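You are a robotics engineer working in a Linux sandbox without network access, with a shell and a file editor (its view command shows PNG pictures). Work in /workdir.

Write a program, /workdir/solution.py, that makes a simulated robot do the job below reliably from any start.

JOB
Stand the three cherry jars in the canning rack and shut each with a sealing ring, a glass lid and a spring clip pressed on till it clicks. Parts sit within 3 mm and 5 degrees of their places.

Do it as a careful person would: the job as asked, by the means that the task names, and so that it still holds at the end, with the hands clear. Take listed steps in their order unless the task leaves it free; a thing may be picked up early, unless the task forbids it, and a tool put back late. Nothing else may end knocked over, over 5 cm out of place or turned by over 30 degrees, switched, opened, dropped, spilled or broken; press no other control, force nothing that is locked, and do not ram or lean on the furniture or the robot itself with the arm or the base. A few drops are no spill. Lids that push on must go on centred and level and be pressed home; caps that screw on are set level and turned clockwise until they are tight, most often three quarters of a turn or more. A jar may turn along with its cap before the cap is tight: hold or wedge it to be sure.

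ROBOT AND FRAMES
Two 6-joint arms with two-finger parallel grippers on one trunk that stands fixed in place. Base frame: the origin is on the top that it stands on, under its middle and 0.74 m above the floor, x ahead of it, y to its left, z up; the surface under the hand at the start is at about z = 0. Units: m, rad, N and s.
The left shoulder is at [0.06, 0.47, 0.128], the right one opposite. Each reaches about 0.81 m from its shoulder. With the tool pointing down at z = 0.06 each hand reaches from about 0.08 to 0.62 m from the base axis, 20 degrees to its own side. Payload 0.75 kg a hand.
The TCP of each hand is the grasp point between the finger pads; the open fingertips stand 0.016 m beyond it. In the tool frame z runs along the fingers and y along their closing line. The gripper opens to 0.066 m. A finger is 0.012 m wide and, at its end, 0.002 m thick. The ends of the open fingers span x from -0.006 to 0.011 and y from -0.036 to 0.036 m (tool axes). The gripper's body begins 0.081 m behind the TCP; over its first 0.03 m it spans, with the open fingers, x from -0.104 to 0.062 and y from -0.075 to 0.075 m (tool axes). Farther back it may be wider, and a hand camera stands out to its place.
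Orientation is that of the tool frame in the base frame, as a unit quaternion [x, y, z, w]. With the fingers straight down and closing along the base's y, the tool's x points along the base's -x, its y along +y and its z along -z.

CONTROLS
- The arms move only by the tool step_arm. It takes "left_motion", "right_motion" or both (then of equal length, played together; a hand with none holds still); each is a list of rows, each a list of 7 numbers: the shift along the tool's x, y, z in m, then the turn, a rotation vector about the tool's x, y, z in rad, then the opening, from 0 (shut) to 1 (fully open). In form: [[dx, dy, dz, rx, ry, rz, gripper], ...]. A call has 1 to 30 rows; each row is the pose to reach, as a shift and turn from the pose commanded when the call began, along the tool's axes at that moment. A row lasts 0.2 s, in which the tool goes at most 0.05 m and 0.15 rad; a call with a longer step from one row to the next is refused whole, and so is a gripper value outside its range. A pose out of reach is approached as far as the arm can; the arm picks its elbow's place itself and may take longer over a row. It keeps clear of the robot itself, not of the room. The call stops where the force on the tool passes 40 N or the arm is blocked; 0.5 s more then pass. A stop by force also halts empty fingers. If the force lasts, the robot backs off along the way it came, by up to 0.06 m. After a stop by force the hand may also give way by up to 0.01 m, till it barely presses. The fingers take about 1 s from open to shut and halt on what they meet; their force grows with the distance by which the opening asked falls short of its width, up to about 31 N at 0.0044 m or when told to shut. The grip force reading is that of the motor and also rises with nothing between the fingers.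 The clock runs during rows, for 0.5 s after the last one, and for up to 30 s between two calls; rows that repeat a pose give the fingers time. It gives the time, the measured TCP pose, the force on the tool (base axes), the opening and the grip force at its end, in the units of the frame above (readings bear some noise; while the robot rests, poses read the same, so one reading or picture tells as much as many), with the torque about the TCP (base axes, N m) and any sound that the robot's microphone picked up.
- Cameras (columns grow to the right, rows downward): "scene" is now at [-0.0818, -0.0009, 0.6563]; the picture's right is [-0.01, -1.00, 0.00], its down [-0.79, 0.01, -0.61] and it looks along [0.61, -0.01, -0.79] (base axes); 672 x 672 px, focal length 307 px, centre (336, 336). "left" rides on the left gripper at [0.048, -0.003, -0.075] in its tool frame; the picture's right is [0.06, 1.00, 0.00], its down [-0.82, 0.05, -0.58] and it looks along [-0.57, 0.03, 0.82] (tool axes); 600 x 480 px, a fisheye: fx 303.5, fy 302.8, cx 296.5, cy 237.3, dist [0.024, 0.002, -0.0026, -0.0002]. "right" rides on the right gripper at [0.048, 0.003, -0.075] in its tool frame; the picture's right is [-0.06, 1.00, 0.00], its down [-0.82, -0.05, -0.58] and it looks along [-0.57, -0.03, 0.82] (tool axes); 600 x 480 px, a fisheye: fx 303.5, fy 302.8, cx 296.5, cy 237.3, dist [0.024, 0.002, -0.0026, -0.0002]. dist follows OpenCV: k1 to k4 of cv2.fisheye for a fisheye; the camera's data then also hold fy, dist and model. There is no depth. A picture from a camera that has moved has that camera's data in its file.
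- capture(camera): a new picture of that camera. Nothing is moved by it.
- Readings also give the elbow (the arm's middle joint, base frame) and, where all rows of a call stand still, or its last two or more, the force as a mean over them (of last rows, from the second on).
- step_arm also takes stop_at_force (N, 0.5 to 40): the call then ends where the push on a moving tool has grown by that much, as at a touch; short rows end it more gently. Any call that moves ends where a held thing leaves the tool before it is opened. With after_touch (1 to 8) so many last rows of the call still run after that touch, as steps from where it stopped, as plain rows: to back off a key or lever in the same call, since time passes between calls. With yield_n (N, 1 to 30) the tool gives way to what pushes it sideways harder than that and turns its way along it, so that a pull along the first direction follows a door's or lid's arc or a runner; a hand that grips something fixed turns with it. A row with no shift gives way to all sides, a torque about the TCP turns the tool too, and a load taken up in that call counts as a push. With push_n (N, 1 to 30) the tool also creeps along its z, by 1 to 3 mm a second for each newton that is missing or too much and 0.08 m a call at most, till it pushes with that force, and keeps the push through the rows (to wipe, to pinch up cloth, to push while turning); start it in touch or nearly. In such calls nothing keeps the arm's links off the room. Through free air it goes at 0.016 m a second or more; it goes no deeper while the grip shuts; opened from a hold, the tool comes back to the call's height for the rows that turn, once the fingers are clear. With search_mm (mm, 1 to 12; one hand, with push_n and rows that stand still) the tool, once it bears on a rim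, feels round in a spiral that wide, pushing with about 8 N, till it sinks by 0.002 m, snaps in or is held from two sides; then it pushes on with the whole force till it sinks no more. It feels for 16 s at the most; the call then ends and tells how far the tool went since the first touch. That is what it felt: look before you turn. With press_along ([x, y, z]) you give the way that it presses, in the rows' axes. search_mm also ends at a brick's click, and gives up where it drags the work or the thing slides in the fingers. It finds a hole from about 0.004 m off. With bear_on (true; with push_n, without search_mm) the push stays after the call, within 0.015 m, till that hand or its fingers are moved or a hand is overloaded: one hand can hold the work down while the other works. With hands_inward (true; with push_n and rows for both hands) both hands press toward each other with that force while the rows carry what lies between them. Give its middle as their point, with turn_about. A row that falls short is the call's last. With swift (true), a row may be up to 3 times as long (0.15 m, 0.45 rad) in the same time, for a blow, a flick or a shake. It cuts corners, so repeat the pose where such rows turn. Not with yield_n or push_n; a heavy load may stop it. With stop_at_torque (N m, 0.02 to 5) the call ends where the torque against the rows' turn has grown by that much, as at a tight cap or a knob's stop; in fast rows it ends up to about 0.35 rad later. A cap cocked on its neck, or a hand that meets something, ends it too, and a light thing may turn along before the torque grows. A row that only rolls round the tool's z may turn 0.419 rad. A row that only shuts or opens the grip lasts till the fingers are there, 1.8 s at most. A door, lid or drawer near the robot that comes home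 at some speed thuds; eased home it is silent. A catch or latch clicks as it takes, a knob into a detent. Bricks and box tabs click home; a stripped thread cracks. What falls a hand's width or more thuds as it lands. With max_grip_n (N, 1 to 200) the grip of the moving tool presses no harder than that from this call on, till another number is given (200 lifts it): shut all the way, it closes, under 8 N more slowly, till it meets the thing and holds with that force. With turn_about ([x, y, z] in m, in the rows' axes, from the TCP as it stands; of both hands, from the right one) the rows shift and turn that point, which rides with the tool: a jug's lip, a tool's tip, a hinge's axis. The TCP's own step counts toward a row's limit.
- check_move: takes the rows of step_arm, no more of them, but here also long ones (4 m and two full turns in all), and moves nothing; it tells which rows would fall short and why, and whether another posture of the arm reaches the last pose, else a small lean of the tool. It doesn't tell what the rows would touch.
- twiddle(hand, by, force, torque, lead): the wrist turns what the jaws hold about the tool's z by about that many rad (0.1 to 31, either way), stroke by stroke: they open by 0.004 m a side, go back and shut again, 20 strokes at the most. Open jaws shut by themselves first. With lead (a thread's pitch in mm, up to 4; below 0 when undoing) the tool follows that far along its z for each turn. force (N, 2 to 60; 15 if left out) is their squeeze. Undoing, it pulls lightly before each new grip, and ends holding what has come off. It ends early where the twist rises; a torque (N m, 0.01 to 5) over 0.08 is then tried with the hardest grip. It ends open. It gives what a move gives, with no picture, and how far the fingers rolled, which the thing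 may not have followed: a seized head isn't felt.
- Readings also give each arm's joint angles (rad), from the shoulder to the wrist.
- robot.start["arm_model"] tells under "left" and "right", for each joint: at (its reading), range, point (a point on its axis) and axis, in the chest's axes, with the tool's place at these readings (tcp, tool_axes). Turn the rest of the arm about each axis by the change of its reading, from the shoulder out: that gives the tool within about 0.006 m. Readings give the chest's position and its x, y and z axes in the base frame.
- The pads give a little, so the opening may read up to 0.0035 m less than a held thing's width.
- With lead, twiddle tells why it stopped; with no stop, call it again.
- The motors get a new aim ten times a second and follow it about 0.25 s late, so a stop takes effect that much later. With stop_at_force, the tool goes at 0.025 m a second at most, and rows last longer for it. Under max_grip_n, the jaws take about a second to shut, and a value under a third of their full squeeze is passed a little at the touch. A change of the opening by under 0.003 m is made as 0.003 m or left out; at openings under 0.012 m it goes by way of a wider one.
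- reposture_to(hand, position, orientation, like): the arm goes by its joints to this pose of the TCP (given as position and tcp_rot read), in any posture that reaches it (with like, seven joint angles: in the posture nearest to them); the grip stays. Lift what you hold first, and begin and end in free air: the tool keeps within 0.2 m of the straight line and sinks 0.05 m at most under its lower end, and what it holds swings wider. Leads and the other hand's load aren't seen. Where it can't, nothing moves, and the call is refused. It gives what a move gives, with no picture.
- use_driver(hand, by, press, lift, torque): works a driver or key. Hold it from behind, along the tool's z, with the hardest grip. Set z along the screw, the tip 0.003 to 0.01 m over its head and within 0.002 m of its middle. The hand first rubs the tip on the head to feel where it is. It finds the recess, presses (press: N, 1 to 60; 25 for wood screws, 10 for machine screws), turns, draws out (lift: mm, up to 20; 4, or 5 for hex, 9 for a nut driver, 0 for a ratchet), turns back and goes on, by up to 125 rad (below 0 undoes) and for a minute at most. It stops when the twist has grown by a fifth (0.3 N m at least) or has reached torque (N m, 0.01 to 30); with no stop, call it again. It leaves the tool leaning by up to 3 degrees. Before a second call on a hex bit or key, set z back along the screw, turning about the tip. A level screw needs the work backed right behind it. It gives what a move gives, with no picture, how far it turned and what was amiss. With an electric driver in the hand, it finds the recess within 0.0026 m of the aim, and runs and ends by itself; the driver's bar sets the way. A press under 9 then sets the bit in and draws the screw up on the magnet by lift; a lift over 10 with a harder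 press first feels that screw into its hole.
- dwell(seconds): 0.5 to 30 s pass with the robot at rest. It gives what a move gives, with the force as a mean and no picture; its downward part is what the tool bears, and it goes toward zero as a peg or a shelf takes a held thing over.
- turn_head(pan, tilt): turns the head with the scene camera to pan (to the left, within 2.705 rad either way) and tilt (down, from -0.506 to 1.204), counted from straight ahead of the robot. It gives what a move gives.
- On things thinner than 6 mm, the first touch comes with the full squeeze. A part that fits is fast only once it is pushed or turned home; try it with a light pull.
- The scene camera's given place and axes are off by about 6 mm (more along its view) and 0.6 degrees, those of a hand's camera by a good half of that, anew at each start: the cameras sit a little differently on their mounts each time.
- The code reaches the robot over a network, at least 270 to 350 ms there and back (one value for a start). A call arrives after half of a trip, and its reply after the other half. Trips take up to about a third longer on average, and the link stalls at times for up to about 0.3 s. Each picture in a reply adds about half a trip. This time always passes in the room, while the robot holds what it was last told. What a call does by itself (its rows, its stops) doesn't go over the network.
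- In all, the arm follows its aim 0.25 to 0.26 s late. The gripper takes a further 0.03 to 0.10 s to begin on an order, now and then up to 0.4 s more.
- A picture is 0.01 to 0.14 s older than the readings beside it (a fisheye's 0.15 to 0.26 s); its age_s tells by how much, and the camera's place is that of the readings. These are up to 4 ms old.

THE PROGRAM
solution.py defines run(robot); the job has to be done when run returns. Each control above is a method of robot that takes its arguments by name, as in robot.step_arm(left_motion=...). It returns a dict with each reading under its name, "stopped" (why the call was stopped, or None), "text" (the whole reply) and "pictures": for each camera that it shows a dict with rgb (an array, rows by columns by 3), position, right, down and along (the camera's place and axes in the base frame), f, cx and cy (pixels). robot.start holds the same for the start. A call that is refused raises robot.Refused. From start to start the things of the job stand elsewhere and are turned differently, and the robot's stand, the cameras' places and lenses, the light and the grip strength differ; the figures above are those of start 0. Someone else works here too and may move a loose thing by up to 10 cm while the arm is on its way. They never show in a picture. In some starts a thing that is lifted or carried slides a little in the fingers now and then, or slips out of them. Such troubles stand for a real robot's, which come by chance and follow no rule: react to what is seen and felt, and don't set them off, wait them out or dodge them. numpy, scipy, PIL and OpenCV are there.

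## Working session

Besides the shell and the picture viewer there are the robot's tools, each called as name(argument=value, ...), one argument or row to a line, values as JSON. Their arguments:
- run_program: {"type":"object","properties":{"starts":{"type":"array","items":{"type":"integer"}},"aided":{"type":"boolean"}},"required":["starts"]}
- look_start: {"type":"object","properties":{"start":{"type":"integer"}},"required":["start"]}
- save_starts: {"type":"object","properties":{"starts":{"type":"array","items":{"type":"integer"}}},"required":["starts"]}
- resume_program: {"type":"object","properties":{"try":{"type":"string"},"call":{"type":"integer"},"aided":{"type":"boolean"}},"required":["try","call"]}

Start 0 reads:
clock: 0.0
left_position: [0.3385, 0.0988, 0.2137]
left_tcp_rot: [0.004, 1.0, 0.006, -0.005]
left_wrist_force: [0.3, 1.0, -0.3]
left_torque: [0.03, -0.02, 0.01]
left_gripper_width: 0.066
left_grasp_force: 0.0
left_joint angles: [0.927, 0.387, 0.0, 1.082, 0.0, 1.686, 0.92]
left_elbow: [0.1608, 0.3351, 0.383]
right_position: [0.3524, -0.2218, 0.2143]
right_tcp_rot: [-0.002, 1.0, -0.004, -0.007]
right_wrist_force: [-0.3, 0.4, -0.1]
right_torque: [0.01, 0.0, -0.03]
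right_gripper_width: 0.066
right_grasp_force: 0.2
right_joint angles: [0.703, 0.093, 0.0, 1.501, 0.002, 1.564, 0.698]
right_elbow: [0.1261, -0.4141, 0.4211]
chest position: [0.0, -0.0002, 0.1281]
chest axes: [[1.0, -0.0004, 0.0], [0.0004, 1.0, 0.0], [0.0, 0.0, 1.0]]
head pan, tilt: [-0.012, 0.915]
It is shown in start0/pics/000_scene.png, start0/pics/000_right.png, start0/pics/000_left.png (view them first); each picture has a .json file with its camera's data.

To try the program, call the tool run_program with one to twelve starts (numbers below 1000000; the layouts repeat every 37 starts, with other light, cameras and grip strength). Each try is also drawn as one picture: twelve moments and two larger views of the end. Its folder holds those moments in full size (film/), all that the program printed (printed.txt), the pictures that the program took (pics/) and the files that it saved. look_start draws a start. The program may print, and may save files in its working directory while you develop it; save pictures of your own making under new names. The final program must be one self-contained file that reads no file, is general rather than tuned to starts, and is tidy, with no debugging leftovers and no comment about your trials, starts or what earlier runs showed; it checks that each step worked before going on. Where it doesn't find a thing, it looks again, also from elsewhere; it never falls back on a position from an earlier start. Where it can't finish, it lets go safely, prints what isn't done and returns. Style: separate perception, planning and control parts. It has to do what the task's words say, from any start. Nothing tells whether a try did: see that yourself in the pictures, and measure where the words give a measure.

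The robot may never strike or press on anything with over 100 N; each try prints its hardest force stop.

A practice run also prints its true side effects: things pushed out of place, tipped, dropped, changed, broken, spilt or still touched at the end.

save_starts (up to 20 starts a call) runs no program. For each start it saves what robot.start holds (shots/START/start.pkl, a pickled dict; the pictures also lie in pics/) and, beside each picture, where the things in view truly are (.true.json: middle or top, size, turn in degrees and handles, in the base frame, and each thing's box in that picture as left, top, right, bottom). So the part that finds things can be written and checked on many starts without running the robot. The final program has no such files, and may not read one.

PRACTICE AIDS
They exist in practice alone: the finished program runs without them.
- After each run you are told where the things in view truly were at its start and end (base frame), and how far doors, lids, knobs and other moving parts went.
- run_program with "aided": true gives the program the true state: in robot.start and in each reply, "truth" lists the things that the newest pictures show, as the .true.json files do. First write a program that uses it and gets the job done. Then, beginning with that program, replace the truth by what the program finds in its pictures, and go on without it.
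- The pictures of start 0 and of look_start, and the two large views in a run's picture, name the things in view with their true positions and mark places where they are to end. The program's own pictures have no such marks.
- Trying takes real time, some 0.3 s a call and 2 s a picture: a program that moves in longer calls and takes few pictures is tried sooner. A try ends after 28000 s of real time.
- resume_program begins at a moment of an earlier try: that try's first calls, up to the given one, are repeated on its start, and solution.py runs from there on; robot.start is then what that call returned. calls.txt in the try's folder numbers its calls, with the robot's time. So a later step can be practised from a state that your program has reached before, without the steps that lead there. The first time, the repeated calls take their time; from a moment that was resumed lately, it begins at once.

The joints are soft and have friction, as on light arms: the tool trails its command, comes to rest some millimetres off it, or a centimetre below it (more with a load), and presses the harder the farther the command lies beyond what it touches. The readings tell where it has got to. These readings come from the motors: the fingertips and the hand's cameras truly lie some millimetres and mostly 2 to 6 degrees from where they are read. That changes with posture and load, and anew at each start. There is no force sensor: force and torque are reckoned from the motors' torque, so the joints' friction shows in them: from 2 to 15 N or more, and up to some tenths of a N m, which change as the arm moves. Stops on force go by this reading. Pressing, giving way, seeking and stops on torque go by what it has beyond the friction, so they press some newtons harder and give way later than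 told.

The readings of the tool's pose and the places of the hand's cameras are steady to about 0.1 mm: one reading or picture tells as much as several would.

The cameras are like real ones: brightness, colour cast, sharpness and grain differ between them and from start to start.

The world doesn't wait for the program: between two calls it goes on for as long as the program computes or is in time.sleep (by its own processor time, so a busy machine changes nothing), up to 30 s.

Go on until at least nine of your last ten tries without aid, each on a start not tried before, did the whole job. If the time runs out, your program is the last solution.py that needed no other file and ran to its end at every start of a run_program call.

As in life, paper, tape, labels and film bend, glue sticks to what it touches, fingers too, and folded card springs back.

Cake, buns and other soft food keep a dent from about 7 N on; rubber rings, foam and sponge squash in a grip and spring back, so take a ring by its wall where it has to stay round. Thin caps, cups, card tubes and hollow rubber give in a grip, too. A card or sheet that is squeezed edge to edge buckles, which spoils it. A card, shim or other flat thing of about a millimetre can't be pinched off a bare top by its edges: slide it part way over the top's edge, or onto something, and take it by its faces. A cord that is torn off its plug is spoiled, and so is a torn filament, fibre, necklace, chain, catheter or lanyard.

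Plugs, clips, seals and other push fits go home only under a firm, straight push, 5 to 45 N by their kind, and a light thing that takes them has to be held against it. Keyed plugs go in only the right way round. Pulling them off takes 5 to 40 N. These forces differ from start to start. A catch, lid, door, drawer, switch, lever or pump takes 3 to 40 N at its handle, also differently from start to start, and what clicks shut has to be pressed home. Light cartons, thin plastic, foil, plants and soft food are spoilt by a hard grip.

```bash
cd /workdir; ls -laR . | head -50; for f in start0/pics/*.json; do echo $f; cat $f; echo; done; nproc; free -g; python3 -V; pip list 2>/dev/null
```

```text
.:
total 16
drwxr-xr-x  4 agent agent 4096 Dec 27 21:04 .
drwxr-xr-x 22 root  root  4096 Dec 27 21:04 ..
drwxr-xr-x  2 agent agent 4096 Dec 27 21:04 pics
drwxr-xr-x  3 agent agent 4096 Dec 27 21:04 start0

./pics:
total 8
drwxr-xr-x 2 agent agent 4096 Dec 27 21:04 .
drwxr-xr-x 4 agent agent 4096 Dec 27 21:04 ..

./start0:
total 12
drwxr-xr-x 3 agent agent 4096 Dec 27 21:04 .
drwxr-xr-x 4 agent agent 4096 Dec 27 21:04 ..
drwxr-xr-x 2 agent agent 4096 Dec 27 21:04 pics

./start0/pics:
total 1364
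drwxr-xr-x 2 agent agent   4096 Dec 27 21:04 .
drwxr-xr-x 3 agent agent   4096 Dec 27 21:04 ..
-rw-r--r-- 1 agent agent    273 Jan  1  1970 000_left.json
-rw-r--r-- 1 agent agent 454632 Jan  1  1970 000_left.png
-rw-r--r-- 1 agent agent    276 Jan  1  1970 000_right.json
-rw-r--r-- 1 agent agent 336424 Jan  1  1970 000_right.png
-rw-r--r-- 1 agent agent    201 Jan  1  1970 000_scene.json
-rw-r--r-- 1 agent agent 580461 Jan  1  1970 000_scene.png
start0/pics/000_left.json
{"position": [0.2915, 0.0953, 0.2892], "right": [-0.0528, 0.9985, 0.0128], "down": [0.8225, 0.0362, 0.5676], "along": [0.5663, 0.0405, -0.8232], "f": 303.5, "cx": 296.5, "cy": 237.3, "fy": 302.8, "dist": [0.024, 0.002, -0.0026, -0.0002], "model": "fisheye", "age_s": 0.187}
start0/pics/000_right.json
{"position": [0.3056, -0.2177, 0.2882], "right": [0.0552, 0.9984, -0.0093], "down": [0.8249, -0.0403, 0.5639], "along": [0.5627, -0.0389, -0.8258], "f": 303.5, "cx": 296.5, "cy": 237.3, "fy": 302.8, "dist": [0.024, 0.002, -0.0026, -0.0002], "model": "fisheye", "age_s": 0.171}
start0/pics/000_scene.json
{"position": [-0.0818, -0.0009, 0.6563], "right": [-0.0129, -0.9999, 0.0], "down": [-0.7925, 0.0102, -0.6098], "along": [0.6098, -0.0079, -0.7925], "f": 307.2, "cx": 336.0, "cy": 336.0, "age_s": 0.045}
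2
               total        used        free      shared  buff/cache   available
Mem:               3           0           3           0           0           3
Swap:              0           0           0
Python 3.13.15
```

View /workdir/start0/pics/000_scene.png

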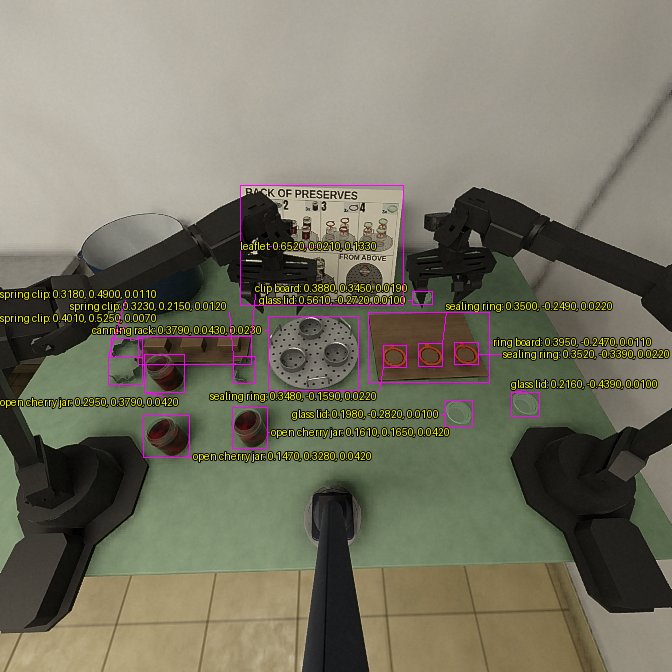

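View /workdir/start0/pics/000_left.png

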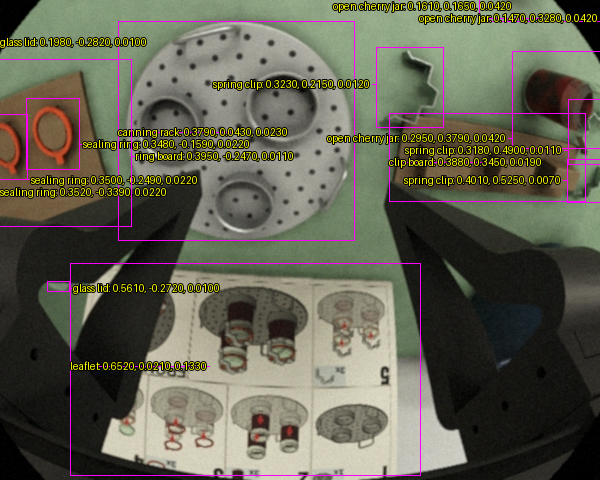

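View /workdir/start0/pics/000_right.png

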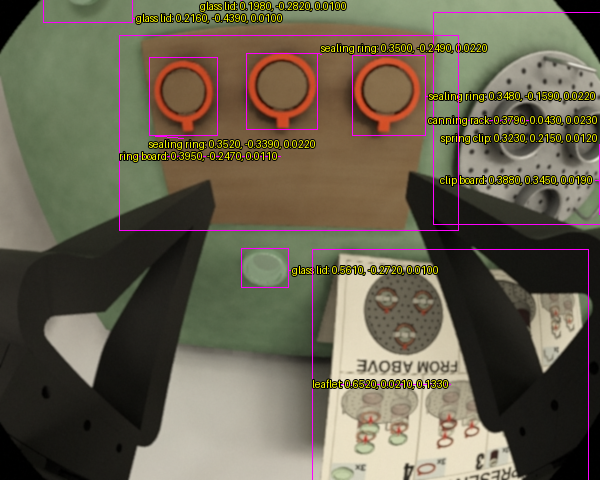

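save_starts(
  starts=[0,1,2,3,4,5,6,7,8,9,10,11,12,13,14,15,16,17,18,19],
)

```text
shots/0: start.pkl, pics/000_scene.true.json, pics/000_right.true.json, pics/000_left.true.json
shots/1: start.pkl, pics/000_scene.true.json, pics/000_right.true.json, pics/000_left.true.json
shots/2: start.pkl, pics/000_scene.true.json, pics/000_right.true.json, pics/000_left.true.json
shots/3: start.pkl, pics/000_scene.true.json, pics/000_right.true.json, pics/000_left.true.json
shots/4: start.pkl, pics/000_scene.true.json, pics/000_right.true.json, pics/000_left.true.json
shots/5: start.pkl, pics/000_scene.true.json, pics/000_right.true.json, pics/000_left.true.json
shots/6: start.pkl, pics/000_scene.true.json, pics/000_right.true.json, pics/000_left.true.json
shots/7: start.pkl, pics/000_scene.true.json, pics/000_right.true.json, pics/000_left.true.json
shots/8: start.pkl, pics/000_scene.true.json, pics/000_right.true.json, pics/000_left.true.json
shots/9: start.pkl, pics/000_scene.true.json, pics/000_right.true.json, pics/000_left.true.json
shots/10: start.pkl, pics/000_scene.true.json, pics/000_right.true.json, pics/000_left.true.json
shots/11: start.pkl, pics/000_scene.true.json, pics/000_right.true.json, pics/000_left.true.json
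shots/12: start.pkl, pics/000_scene.true.json, pics/000_right.true.json, pics/000_left.true.json
shots/13: start.pkl, pics/000_scene.true.json, pics/000_right.true.json, pics/000_left.true.json
shots/14: start.pkl, pics/000_scene.true.json, pics/000_right.true.json, pics/000_left.true.json
shots/15: start.pkl, pics/000_scene.true.json, pics/000_right.true.json, pics/000_left.true.json
shots/16: start.pkl, pics/000_scene.true.json, pics/000_right.true.json, pics/000_left.true.json
shots/17: start.pkl, pics/000_scene.true.json, pics/000_right.true.json, pics/000_left.true.json
shots/18: start.pkl, pics/000_scene.true.json, pics/000_right.true.json, pics/000_left.true.json
shots/19: start.pkl, pics/000_scene.true.json, pics/000_right.true.json, pics/000_left.true.json
```

look_start(
  start=1,
)

```text
clock: 0.0
left_position: [0.3281, 0.1274, 0.2137]
left_tcp_rot: [0.004, 1.0, 0.006, -0.005]
left_wrist_force: [0.1, 0.5, 0.4]
left_torque: [0.01, 0.01, 0.02]
left_gripper_width: 0.0659
left_grasp_force: 0.1
left_joint angles: [0.906, 0.274, 0.0, 1.255, 0.002, 1.63, 0.899]
left_elbow: [0.146, 0.361, 0.4011]
right_position: [0.3676, -0.1962, 0.2144]
right_tcp_rot: [-0.003, 1.0, -0.005, -0.006]
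right_wrist_force: [0.1, 0.2, -0.1]
right_torque: [0.02, -0.05, 0.04]
right_gripper_width: 0.0659
right_grasp_force: 0.2
right_joint angles: [0.728, 0.19, 0.0, 1.372, 0.0, 1.595, 0.723]
right_elbow: [0.1459, -0.3929, 0.411]
chest position: [-0.0001, 0.0, 0.128]
chest axes: [[1.0, -0.0004, 0.0], [0.0004, 1.0, 0.0], [0.0, 0.0, 1.0]]
head pan, tilt: [0.145, 1.127]
pictures: runs/002_start1/pics/000_scene.png, runs/002_start1/pics/000_right.png, runs/002_start1/pics/000_left.png
```

```bash
cd /workdir; ls -R shots/0 runs; cat shots/0/pics/000_scene.true.json; echo; python3 -c "
import pickle,pprint
s=pickle.load(open('shots/0/start.pkl','rb'))
for k,v in s.items():
    if k=='pictures':
        for c,p in v.items():
            print(c,{a:(b if a!='rgb' else b.shape) for a,b in p.items()})
    else:
        print(k); pprint.pprint(v,width=200)
"; python3 -c "
import cv2,scipy,numpy,PIL;print(cv2.__version__,scipy.__version__,numpy.__version__,PIL.__version__)"; python3 -c "import matplotlib" ; python3 -c "import sklearn"; python3 -c "import torch"; which gcc g++
```

```text
runs:
002_start1

runs/002_start1:
pics

runs/002_start1/pics:
000_left.json
000_left.png
000_right.json
000_right.png
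000_scene.json
000_scene.png

shots/0:
pics
start.pkl

shots/0/pics:
000_left.json
000_left.png
000_left.true.json
000_right.json
000_right.png
000_right.true.json
000_scene.json
000_scene.png
000_scene.true.json
{"time_s": 0.0, "things": [{"name": "canning rack", "centre": [0.379, 0.043, 0.023], "size": [0.23, 0.23, 0.045], "yaw": -82.0, "tilt": 0, "foot_top_z": [0.0, 0.045], "box": [268, 316, 358, 390]}, {"name": "open cherry jar", "centre": [0.161, 0.165, 0.042], "size": [0.056, 0.056, 0.085], "yaw": 170.0, "tilt": 0, "foot_top_z": [0.0, 0.085], "box": [232, 407, 267, 448]}, {"name": "sealing ring", "centre": [0.348, -0.159, 0.022], "size": [0.057, 0.066, 0.003], "yaw": -89.0, "tilt": 0, "foot_top_z": [0.02, 0.023], "box": [383, 345, 406, 367]}, {"name": "glass lid", "centre": [0.198, -0.282, 0.01], "size": [0.056, 0.056, 0.019], "yaw": 170.0, "tilt": 0, "foot_top_z": [0.0, 0.019], "box": [445, 400, 472, 426]}, {"name": "open cherry jar", "centre": [0.147, 0.328, 0.042], "size": [0.056, 0.056, 0.085], "yaw": 149.0, "tilt": 0, "foot_top_z": [0.0, 0.085], "box": [143, 415, 189, 457]}, {"name": "sealing ring", "centre": [0.35, -0.249, 0.022], "size": [0.057, 0.066, 0.003], "yaw": -89.0, "tilt": 0, "foot_top_z": [0.02, 0.023], "box": [418, 343, 442, 366]}, {"name": "glass lid", "centre": [0.216, -0.439, 0.01], "size": [0.056, 0.056, 0.019], "yaw": -70.0, "tilt": 0, "foot_top_z": [0.0, 0.019], "box": [511, 392, 539, 416]}, {"name": "open cherry jar", "centre": [0.295, 0.379, 0.042], "size": [0.056, 0.056, 0.085], "yaw": -119.0, "tilt": 0, "foot_top_z": [0.0, 0.085], "box": [144, 354, 184, 392]}, {"name": "sealing ring", "centre": [0.352, -0.339, 0.022], "size": [0.057, 0.066, 0.003], "yaw": -89.0, "tilt": 0, "foot_top_z": [0.02, 0.023], "box": [454, 342, 478, 364]}, {"name":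 "glass lid", "centre": [0.561, -0.272, 0.01], "size": [0.056, 0.056, 0.019], "yaw": -164.0, "tilt": 0, "foot_top_z": [0.0, 0.019], "box": [412, 291, 432, 304]}, {"name": "spring clip", "centre": [0.401, 0.525, 0.007], "size": [0.068, 0.014, 0.041], "yaw": 107.0, "tilt": 90, "foot_top_z": [0.0, 0.014], "box": [111, 338, 142, 357]}, {"name": "spring clip", "centre": [0.323, 0.215, 0.012], "size": [0.068, 0.014, 0.041], "yaw": 167.0, "tilt": 91, "foot_top_z": [-0.001, 0.024], "box": [233, 356, 255, 383]}, {"name": "spring clip", "centre": [0.318, 0.49, 0.011], "size": [0.068, 0.014, 0.041], "yaw": -45.0, "tilt": 99, "foot_top_z": [-0.002, 0.024], "box": [108, 357, 142, 384]}, {"name": "ring board", "centre": [0.395, -0.247, 0.011], "size": [0.27, 0.21, 0.022], "yaw": -89.0, "tilt": 0, "foot_top_z": [0.0, 0.022], "box": [368, 312, 489, 382]}, {"name": "clip board", "centre": [0.388, 0.345, 0.019], "size": [0.27, 0.08, 0.038], "yaw": -90.0, "tilt": 0, "foot_top_z": [0.0, 0.038], "box": [138, 336, 251, 364]}, {"name": "leaflet", "centre": [0.652, 0.021, 0.133], "size": [0.42, 0.193, 0.265], "yaw": -94.0, "tilt": 0, "foot_top_z": [0.0, 0.265], "box": [240, 185, 403, 305]}]}
stopped
None
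text
('clock: 0.0\n'
 'left_position: [0.3385, 0.0988, 0.2137]\n'
 'left_tcp_rot: [0.004, 1.0, 0.006, -0.005]\n'
 'left_wrist_force: [0.3, 1.0, -0.3]\n'
 'left_torque: [0.03, -0.02, 0.01]\n'
 'left_gripper_width: 0.066\n'
 'left_grasp_force: 0.0\n'
 'left_joint angles: [0.927, 0.387, 0.0, 1.082, 0.0, 1.686, 0.92]\n'
 'left_elbow: [0.1608, 0.3351, 0.383]\n'
 'right_position: [0.3524, -0.2218, 0.2143]\n'
 'right_tcp_rot: [-0.002, 1.0, -0.004, -0.007]\n'
 'right_wrist_force: [-0.3, 0.4, -0.1]\n'
 'right_torque: [0.01, 0.0, -0.03]\n'
 'right_gripper_width: 0.066\n'
 'right_grasp_force: 0.2\n'
 'right_joint angles: [0.703, 0.093, 0.0, 1.501, 0.002, 1.564, 0.698]\n'
 'right_elbow: [0.1261, -0.4141, 0.4211]\n'
 'chest position: [0.0, -0.0002, 0.1281]\n'
 'chest axes: [[1.0, -0.0004, 0.0], [0.0004, 1.0, 0.0], [0.0, 0.0, 1.0]]\n'
 'head pan, tilt: [-0.012, 0.915]')
clock
0.0
left_position
[0.3385, 0.0988, 0.2137]
left_tcp_rot
[0.004, 1.0, 0.006, -0.005]
left_wrist_force
[0.3, 1.0, -0.3]
left_torque
[0.03, -0.02, 0.01]
left_gripper_width
0.066
left_grasp_force
0.0
left_joint angles
[0.927, 0.387, 0.0, 1.082, 0.0, 1.686, 0.92]
left_elbow
[0.1608, 0.3351, 0.383]
right_position
[0.3524, -0.2218, 0.2143]
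right_tcp_rot
[-0.002, 1.0, -0.004, -0.007]
right_wrist_force
[-0.3, 0.4, -0.1]
right_torque
[0.01, 0.0, -0.03]
right_gripper_width
0.066
right_grasp_force
0.2
right_joint angles
[0.703, 0.093, 0.0, 1.501, 0.002, 1.564, 0.698]
right_elbow
[0.1261, -0.4141, 0.4211]
chest position
[0.0, -0.0002, 0.1281]
chest axes
[[1.0, -0.0004, 0.0], [0.0004, 1.0, 0.0], [0.0, 0.0, 1.0]]
head pan, tilt
[-0.012, 0.915]
scene {'position': array([-0.0818, -0.0009,  0.6563]), 'right': array([-0.0129, -0.9999,  0.    ]), 'down': array([-0.7925,  0.0102, -0.6098]), 'along': array([ 0.6098, -0.0079, -0.7925]), 'f': 307.2, 'cx': 336.0, 'cy': 336.0, 'age_s': 0.045, 'rgb': (672, 672, 3)}
right {'position': array([ 0.3056, -0.2177,  0.2882]), 'right': array([ 0.0552,  0.9984, -0.0093]), 'down': array([ 0.8249, -0.0403,  0.5639]), 'along': array([ 0.5627, -0.0389, -0.8258]), 'f': 303.5, 'cx': 296.5, 'cy': 237.3, 'fy': 302.8, 'dist': array([ 0.024 ,  0.002 , -0.0026, -0.0002]), 'model': 'fisheye', 'age_s': 0.171, 'rgb': (480, 600, 3)}
left {'position': array([0.2915, 0.0953, 0.2892]), 'right': array([-0.0528,  0.9985,  0.0128]), 'down': array([0.8225, 0.0362, 0.5676]), 'along': array([ 0.5663,  0.0405, -0.8232]), 'f': 303.5, 'cx': 296.5, 'cy': 237.3, 'fy': 302.8, 'dist': array([ 0.024 ,  0.002 , -0.0026, -0.0002]), 'model': 'fisheye', 'age_s': 0.187, 'rgb': (480, 600, 3)}
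arm_model
{'left': {'at': [0.92712, 0.38764, 0.0, 1.0828, 0.00017, 1.68651, 0.91961],
          'axis': [[0.0, 0.0, -1.0], [0.7999, 0.6001, 0.0], [0.0, 0.0, 0.0], [0.7999, 0.6001, 0.0], [-0.5971, 0.7959, -0.1002], [0.7999, 0.6001, -0.0002], [0.0093, -0.0121, 0.9999]],
          'point': [[0.06, 0.47, -0.048], [0.06, 0.47, 0.0], [0.06, 0.47, 0.0], [0.1611, 0.3352, 0.2553], [0.2806, 0.176, 0.2753], [0.3403, 0.0964, 0.2853], [0.3393, 0.0977, 0.1806]],
          'range': [[-3.05433, 3.05433], [-1.81514, 1.22173], [0.0, 0.0], [0.03491, 3.10669], [-3.05433, 3.05433], [-1.8326, 2.19911], [-3.05433, 3.05433]],
          'slides': [False, False, False, False, False, False, False],
          'tcp': [0.3385, 0.0988, 0.0856],
          'tool_axes': [[-0.9999, 0.0067, 0.0086], [0.0068, 0.9999, 0.012], [-0.0085, 0.0121, -0.9999]]},
 'right': {'at': [0.70267, 0.09303, 0.0, 1.50168, 0.00227, 1.56347, 0.69726],
           'axis': [[0.0, 0.0, 1.0], [-0.6463, 0.7631, 0.0], [0.0, 0.0, 0.0], [-0.6463, 0.7631, 0.0], [0.7628, 0.6461, -0.0239], [-0.6463, 0.7631, 0.0022], [-0.0141, -0.009, -0.9999]],
           'point': [[0.06, -0.47, -0.048], [0.06, -0.47, 0.0], [0.06, -0.47, 0.0], [0.1265, -0.4137, 0.2932], [0.2791, -0.2844, 0.2884], [0.3554, -0.2198, 0.286], [0.3539, -0.2208, 0.1813]],
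           'range': [[-3.05433, 3.05433], [-1.81514, 1.22173], [0.0, 0.0], [0.03491, 3.10669], [-3.05433, 3.05433], [-1.8326, 2.19911], [-3.05433, 3.05433]],
           'slides': [False, False, False, False, False, False, False],
           'tcp': [0.3526, -0.2216, 0.0863],
           'tool_axes': [[-0.9999, -0.0046, 0.0133], [-0.0047, 0.9999, -0.009], [-0.0133, -0.009, -0.9999]]}}
4.12.0 1.16.1 2.3.5 12.3.0Traceback (most recent call last):
  File "<string>", line 1, in <module>
    import matplotlib
ModuleNotFoundError: No module named 'matplotlib'
Traceback (most recent call last):
  File "<string>", line 1, in <module>
    import sklearn
ModuleNotFoundError: No module named 'sklearn'
Traceback (most recent call last):
  File "<string>", line 1, in <module>
    import torch
ModuleNotFoundError: No module named 'torch'
which: no gcc in (/usr/local/sbin:/usr/local/bin:/usr/sbin:/usr/bin:/sbin:/bin)
which: no g++ in (/usr/local/sbin:/usr/local/bin:/usr/sbin:/usr/bin:/sbin:/bin)
```

View /workdir/runs/002_start1/pics/000_scene.png

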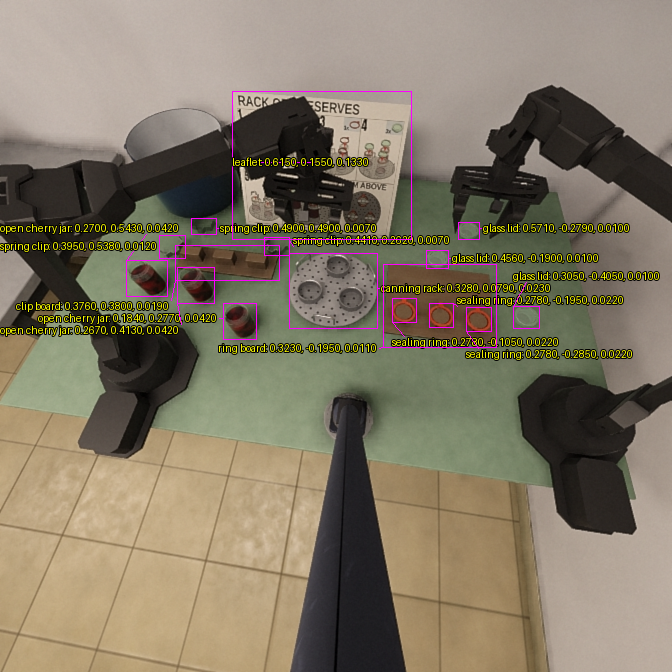

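save_starts(
  starts=[20,21,22,23,24,25,26,27,28,29,30,31,32,33,34,35,36],
)

```text
shots/20: start.pkl, pics/000_scene.true.json, pics/000_right.true.json, pics/000_left.true.json
shots/21: start.pkl, pics/000_scene.true.json, pics/000_right.true.json, pics/000_left.true.json
shots/22: start.pkl, pics/000_scene.true.json, pics/000_right.true.json, pics/000_left.true.json
shots/23: start.pkl, pics/000_scene.true.json, pics/000_right.true.json, pics/000_left.true.json
shots/24: start.pkl, pics/000_scene.true.json, pics/000_right.true.json, pics/000_left.true.json
shots/25: start.pkl, pics/000_scene.true.json, pics/000_right.true.json, pics/000_left.true.json
shots/26: start.pkl, pics/000_scene.true.json, pics/000_right.true.json, pics/000_left.true.json
shots/27: start.pkl, pics/000_scene.true.json, pics/000_right.true.json, pics/000_left.true.json
shots/28: start.pkl, pics/000_scene.true.json, pics/000_right.true.json, pics/000_left.true.json
shots/29: start.pkl, pics/000_scene.true.json, pics/000_right.true.json, pics/000_left.true.json
shots/30: start.pkl, pics/000_scene.true.json, pics/000_right.true.json, pics/000_left.true.json
shots/31: start.pkl, pics/000_scene.true.json, pics/000_right.true.json, pics/000_left.true.json
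shots/32: start.pkl, pics/000_scene.true.json, pics/000_right.true.json, pics/000_left.true.json
shots/33: start.pkl, pics/000_scene.true.json, pics/000_right.true.json, pics/000_left.true.json
shots/34: start.pkl, pics/000_scene.true.json, pics/000_right.true.json, pics/000_left.true.json
shots/35: start.pkl, pics/000_scene.true.json, pics/000_right.true.json, pics/000_left.true.json
shots/36: start.pkl, pics/000_scene.true.json, pics/000_right.true.json, pics/000_left.true.json
```

```bash
cd /workdir; mkdir -p dev/v; cat > dev/list.py <<'E'
import json,sys,pickle
for s in map(int,sys.argv[1:]):
    th={}
    for c in ['scene','left','right']:
        for t in json.load(open(f'shots/{s}/pics/000_{c}.true.json'))['things']:
            th[(t['name'],tuple(t['centre']))]=t
    st=pickle.load(open(f'shots/{s}/start.pkl','rb'))
    print('start',s,st['head pan, tilt'],st['left_position'],st['right_position'])
    for k in sorted(th):
        t=th[k]
        print('   ',t['name'],t['centre'],t['yaw'],t['tilt'],t['foot_top_z'],{a:b for a,b in t.items() if a not in('name','centre','yaw','tilt','foot_top_z','box','size')} or '')
E
python3 dev/list.py 0 1 2 3 4 5
```

```text
start 0 [-0.012, 0.915] [0.3385, 0.0988, 0.2137] [0.3524, -0.2218, 0.2143]
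    canning rack [0.379, 0.043, 0.023] -82.0 0 [0.0, 0.045] 
    clip board [0.388, 0.345, 0.019] -90.0 0 [0.0, 0.038] 
    glass lid [0.198, -0.282, 0.01] 170.0 0 [0.0, 0.019] 
    glass lid [0.216, -0.439, 0.01] -70.0 0 [0.0, 0.019] 
    glass lid [0.561, -0.272, 0.01] -164.0 0 [0.0, 0.019] 
    leaflet [0.652, 0.021, 0.133] -94.0 0 [0.0, 0.265] 
    open cherry jar [0.147, 0.328, 0.042] 149.0 0 [0.0, 0.085] 
    open cherry jar [0.161, 0.165, 0.042] 170.0 0 [0.0, 0.085] 
    open cherry jar [0.295, 0.379, 0.042] -119.0 0 [0.0, 0.085] 
    ring board [0.395, -0.247, 0.011] -89.0 0 [0.0, 0.022] 
    sealing ring [0.348, -0.159, 0.022] -89.0 0 [0.02, 0.023] 
    sealing ring [0.35, -0.249, 0.022] -89.0 0 [0.02, 0.023] 
    sealing ring [0.352, -0.339, 0.022] -89.0 0 [0.02, 0.023] 
    spring clip [0.318, 0.49, 0.011] -45.0 99 [-0.002, 0.024] 
    spring clip [0.323, 0.215, 0.012] 167.0 91 [-0.001, 0.024] 
    spring clip [0.401, 0.525, 0.007] 107.0 90 [0.0, 0.014] 
start 1 [0.145, 1.127] [0.3281, 0.1274, 0.2137] [0.3676, -0.1962, 0.2144]
    canning rack [0.328, 0.079, 0.023] -94.0 0 [0.0, 0.045] 
    clip board [0.376, 0.38, 0.019] -90.0 0 [0.0, 0.038] 
    glass lid [0.305, -0.405, 0.01] -20.0 0 [0.0, 0.019] 
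    glass lid [0.456, -0.19, 0.01] -171.0 0 [0.0, 0.019] 
    glass lid [0.571, -0.279, 0.01] -151.0 0 [0.0, 0.019] 
    leaflet [0.615, 0.155, 0.133] -90.0 0 [0.0, 0.265] 
    open cherry jar [0.184, 0.277, 0.042] -165.0 0 [0.0, 0.085] 
    open cherry jar [0.267, 0.413, 0.042] -143.0 0 [0.0, 0.085] 
    open cherry jar [0.27, 0.543, 0.042] -30.0 0 [0.0, 0.085] 
    ring board [0.323, -0.195, 0.011] -90.0 0 [0.0, 0.022] 
    sealing ring [0.278, -0.285, 0.022] -90.0 0 [0.02, 0.023] 
    sealing ring [0.278, -0.195, 0.022] -90.0 0 [0.02, 0.023] 
    sealing ring [0.278, -0.105, 0.022] -90.0 0 [0.02, 0.023] 
    spring clip [0.395, 0.538, 0.012] -40.0 91 [-0.001, 0.024] 
    spring clip [0.441, 0.262, 0.007] -115.0 90 [0.0, 0.014] 
    spring clip [0.49, 0.49, 0.007] -89.0 90 [0.0, 0.014] 
start 2 [0.274, 0.949] [0.3006, 0.1852, 0.2463] [0.3325, -0.1176, 0.2475]
    canning rack [0.34, 0.097, 0.023] -93.0 0 [0.0, 0.045] 
    clip board [0.406, 0.393, 0.019] -92.0 0 [0.0, 0.038] 
    glass lid [0.144, -0.018, 0.01] -62.0 0 [0.0, 0.019] 
    glass lid [0.396, -0.259, 0.018] 36.0 0 [0.008, 0.027] 
    glass lid [0.484, -0.11, 0.01] -46.0 0 [0.0, 0.019] 
    leaflet [0.641, -0.005, 0.133] -91.0 0 [0.0, 0.265] 
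    open cherry jar [0.12, 0.116, 0.042] -9.0 0 [0.0, 0.085] 
    open cherry jar [0.216, 0.547, 0.042] 162.0 0 [0.0, 0.085] 
    open cherry jar [0.27, 0.41, 0.042] 86.0 0 [0.0, 0.085] 
    ring board [0.323, -0.195, 0.011] -90.0 0 [0.0, 0.022] 
    sealing ring [0.278, -0.285, 0.022] -90.0 0 [0.02, 0.023] 
    sealing ring [0.278, -0.195, 0.022] -90.0 0 [0.02, 0.023] 
    sealing ring [0.278, -0.105, 0.022] -90.0 0 [0.02, 0.023] 
    spring clip [0.315, 0.314, 0.007] -78.0 90 [0.0, 0.014] 
    spring clip [0.436, 0.466, 0.015] 68.0 90 [0.008, 0.022] 
    spring clip [0.484, 0.348, 0.007] -43.0 90 [0.0, 0.014] 
start 3 [0.096, 1.052] [0.3451, 0.0693, 0.213] [0.3152, -0.314, 0.2371]
    canning rack [0.316, 0.011, 0.023] -83.0 0 [0.0, 0.045] 
    clip board [0.386, 0.293, 0.019] -92.0 0 [0.0, 0.038] 
    glass lid [0.029, -0.102, 0.01] 0.0 0 [0.0, 0.019] 
    glass lid [0.455, -0.457, 0.014] 14.0 17 [-0.005, 0.033] 
    glass lid [0.468, -0.312, 0.018] -159.0 0 [0.008, 0.027] 
    leaflet [0.661, 0.039, 0.133] -89.0 0 [0.0, 0.265] 
    open cherry jar [0.214, 0.238, 0.042] -93.0 0 [0.0, 0.085] 
    open cherry jar [0.244, 0.441, 0.042] -171.0 0 [0.0, 0.085] 
    open cherry jar [0.487, 0.232, 0.042] 51.0 0 [0.0, 0.085] 
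    ring board [0.41, -0.313, 0.011] -85.0 0 [0.0, 0.022] 
    sealing ring [0.357, -0.227, 0.022] -85.0 0 [0.02, 0.023] 
    sealing ring [0.365, -0.317, 0.022] -85.0 0 [0.02, 0.023] 
    sealing ring [0.372, -0.406, 0.022] -85.0 0 [0.02, 0.023] 
    spring clip [0.308, 0.246, 0.007] 47.0 90 [0.0, 0.014] 
    spring clip [0.402, 0.466, 0.007] -155.0 90 [0.0, 0.014] 
    spring clip [0.418, 0.25, 0.015] -93.0 90 [0.008, 0.022] 
start 4 [0.059, 1.096] [0.3512, 0.0318, 0.2126] [0.2842, -0.2104, 0.2871]
    canning rack [0.261, 0.035, 0.023] -97.0 0 [0.0, 0.045] 
    clip board [0.364, 0.373, 0.019] -82.0 0 [0.0, 0.038] 
    glass lid [0.117, -0.287, 0.01] -19.0 0 [0.0, 0.019] 
    glass lid [0.232, -0.457, 0.01] 12.0 0 [0.0, 0.019] 
    glass lid [0.315, -0.299, 0.018] 58.0 0 [0.008, 0.027] 
    leaflet [0.597, 0.018, 0.133] -98.0 0 [0.0, 0.265] 
    open cherry jar [0.075, 0.24, 0.042] -141.0 0 [0.0, 0.085] 
    open cherry jar [0.22, 0.462, 0.042] 49.0 0 [0.0, 0.085] 
    open cherry jar [0.24, 0.218, 0.042] 146.0 0 [0.0, 0.085] 
    ring board [0.273, -0.245, 0.011] -90.0 0 [0.0, 0.022] 
    sealing ring [0.228, -0.335, 0.022] -90.0 0 [0.02, 0.023] 
    sealing ring [0.228, -0.245, 0.022] -90.0 0 [0.02, 0.023] 
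    sealing ring [0.228, -0.155, 0.022] -90.0 0 [0.02, 0.023] 
    spring clip [0.345, 0.285, 0.015] -87.0 90 [0.008, 0.022] 
    spring clip [0.396, 0.537, 0.011] 49.0 91 [0.0, 0.023] 
    spring clip [0.429, 0.158, 0.007] 82.0 90 [0.0, 0.014] 
start 5 [-0.082, 1.063] [0.2885, -0.0081, 0.2131] [0.3089, -0.3316, 0.251]
    canning rack [0.388, -0.098, 0.023] 165.0 0 [0.0, 0.045] 
    clip board [0.422, 0.209, 0.019] -102.0 0 [0.0, 0.038] 
    glass lid [0.125, -0.275, 0.01] 14.0 0 [0.0, 0.019] 
    glass lid [0.434, -0.45, 0.016] -15.0 24 [-0.007, 0.038] 
    glass lid [0.479, -0.356, 0.01] 168.0 0 [0.0, 0.019] 
    leaflet [0.659, -0.103, 0.133] -91.0 0 [0.0, 0.265] 
    open cherry jar [0.13, -0.026, 0.042] -78.0 0 [0.0, 0.085] 
    open cherry jar [0.147, 0.296, 0.042] 7.0 0 [0.0, 0.085] 
    open cherry jar [0.165, 0.124, 0.042] 170.0 0 [0.0, 0.085] 
    ring board [0.323, -0.395, 0.011] -90.0 0 [0.0, 0.022] 
    sealing ring [0.278, -0.485, 0.022] -90.0 0 [0.02, 0.023] 
    sealing ring [0.278, -0.395, 0.022] -90.0 0 [0.02, 0.023] 
    sealing ring [0.278, -0.305, 0.022] -90.0 0 [0.02, 0.023] 
    spring clip [0.294, 0.08, 0.007] 41.0 90 [0.0, 0.014] 
    spring clip [0.383, 0.319, 0.011] 72.0 78 [0.0, 0.022] 
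    spring clip [0.384, 0.24, 0.013] -146.0 91 [-0.001, 0.027] 
```

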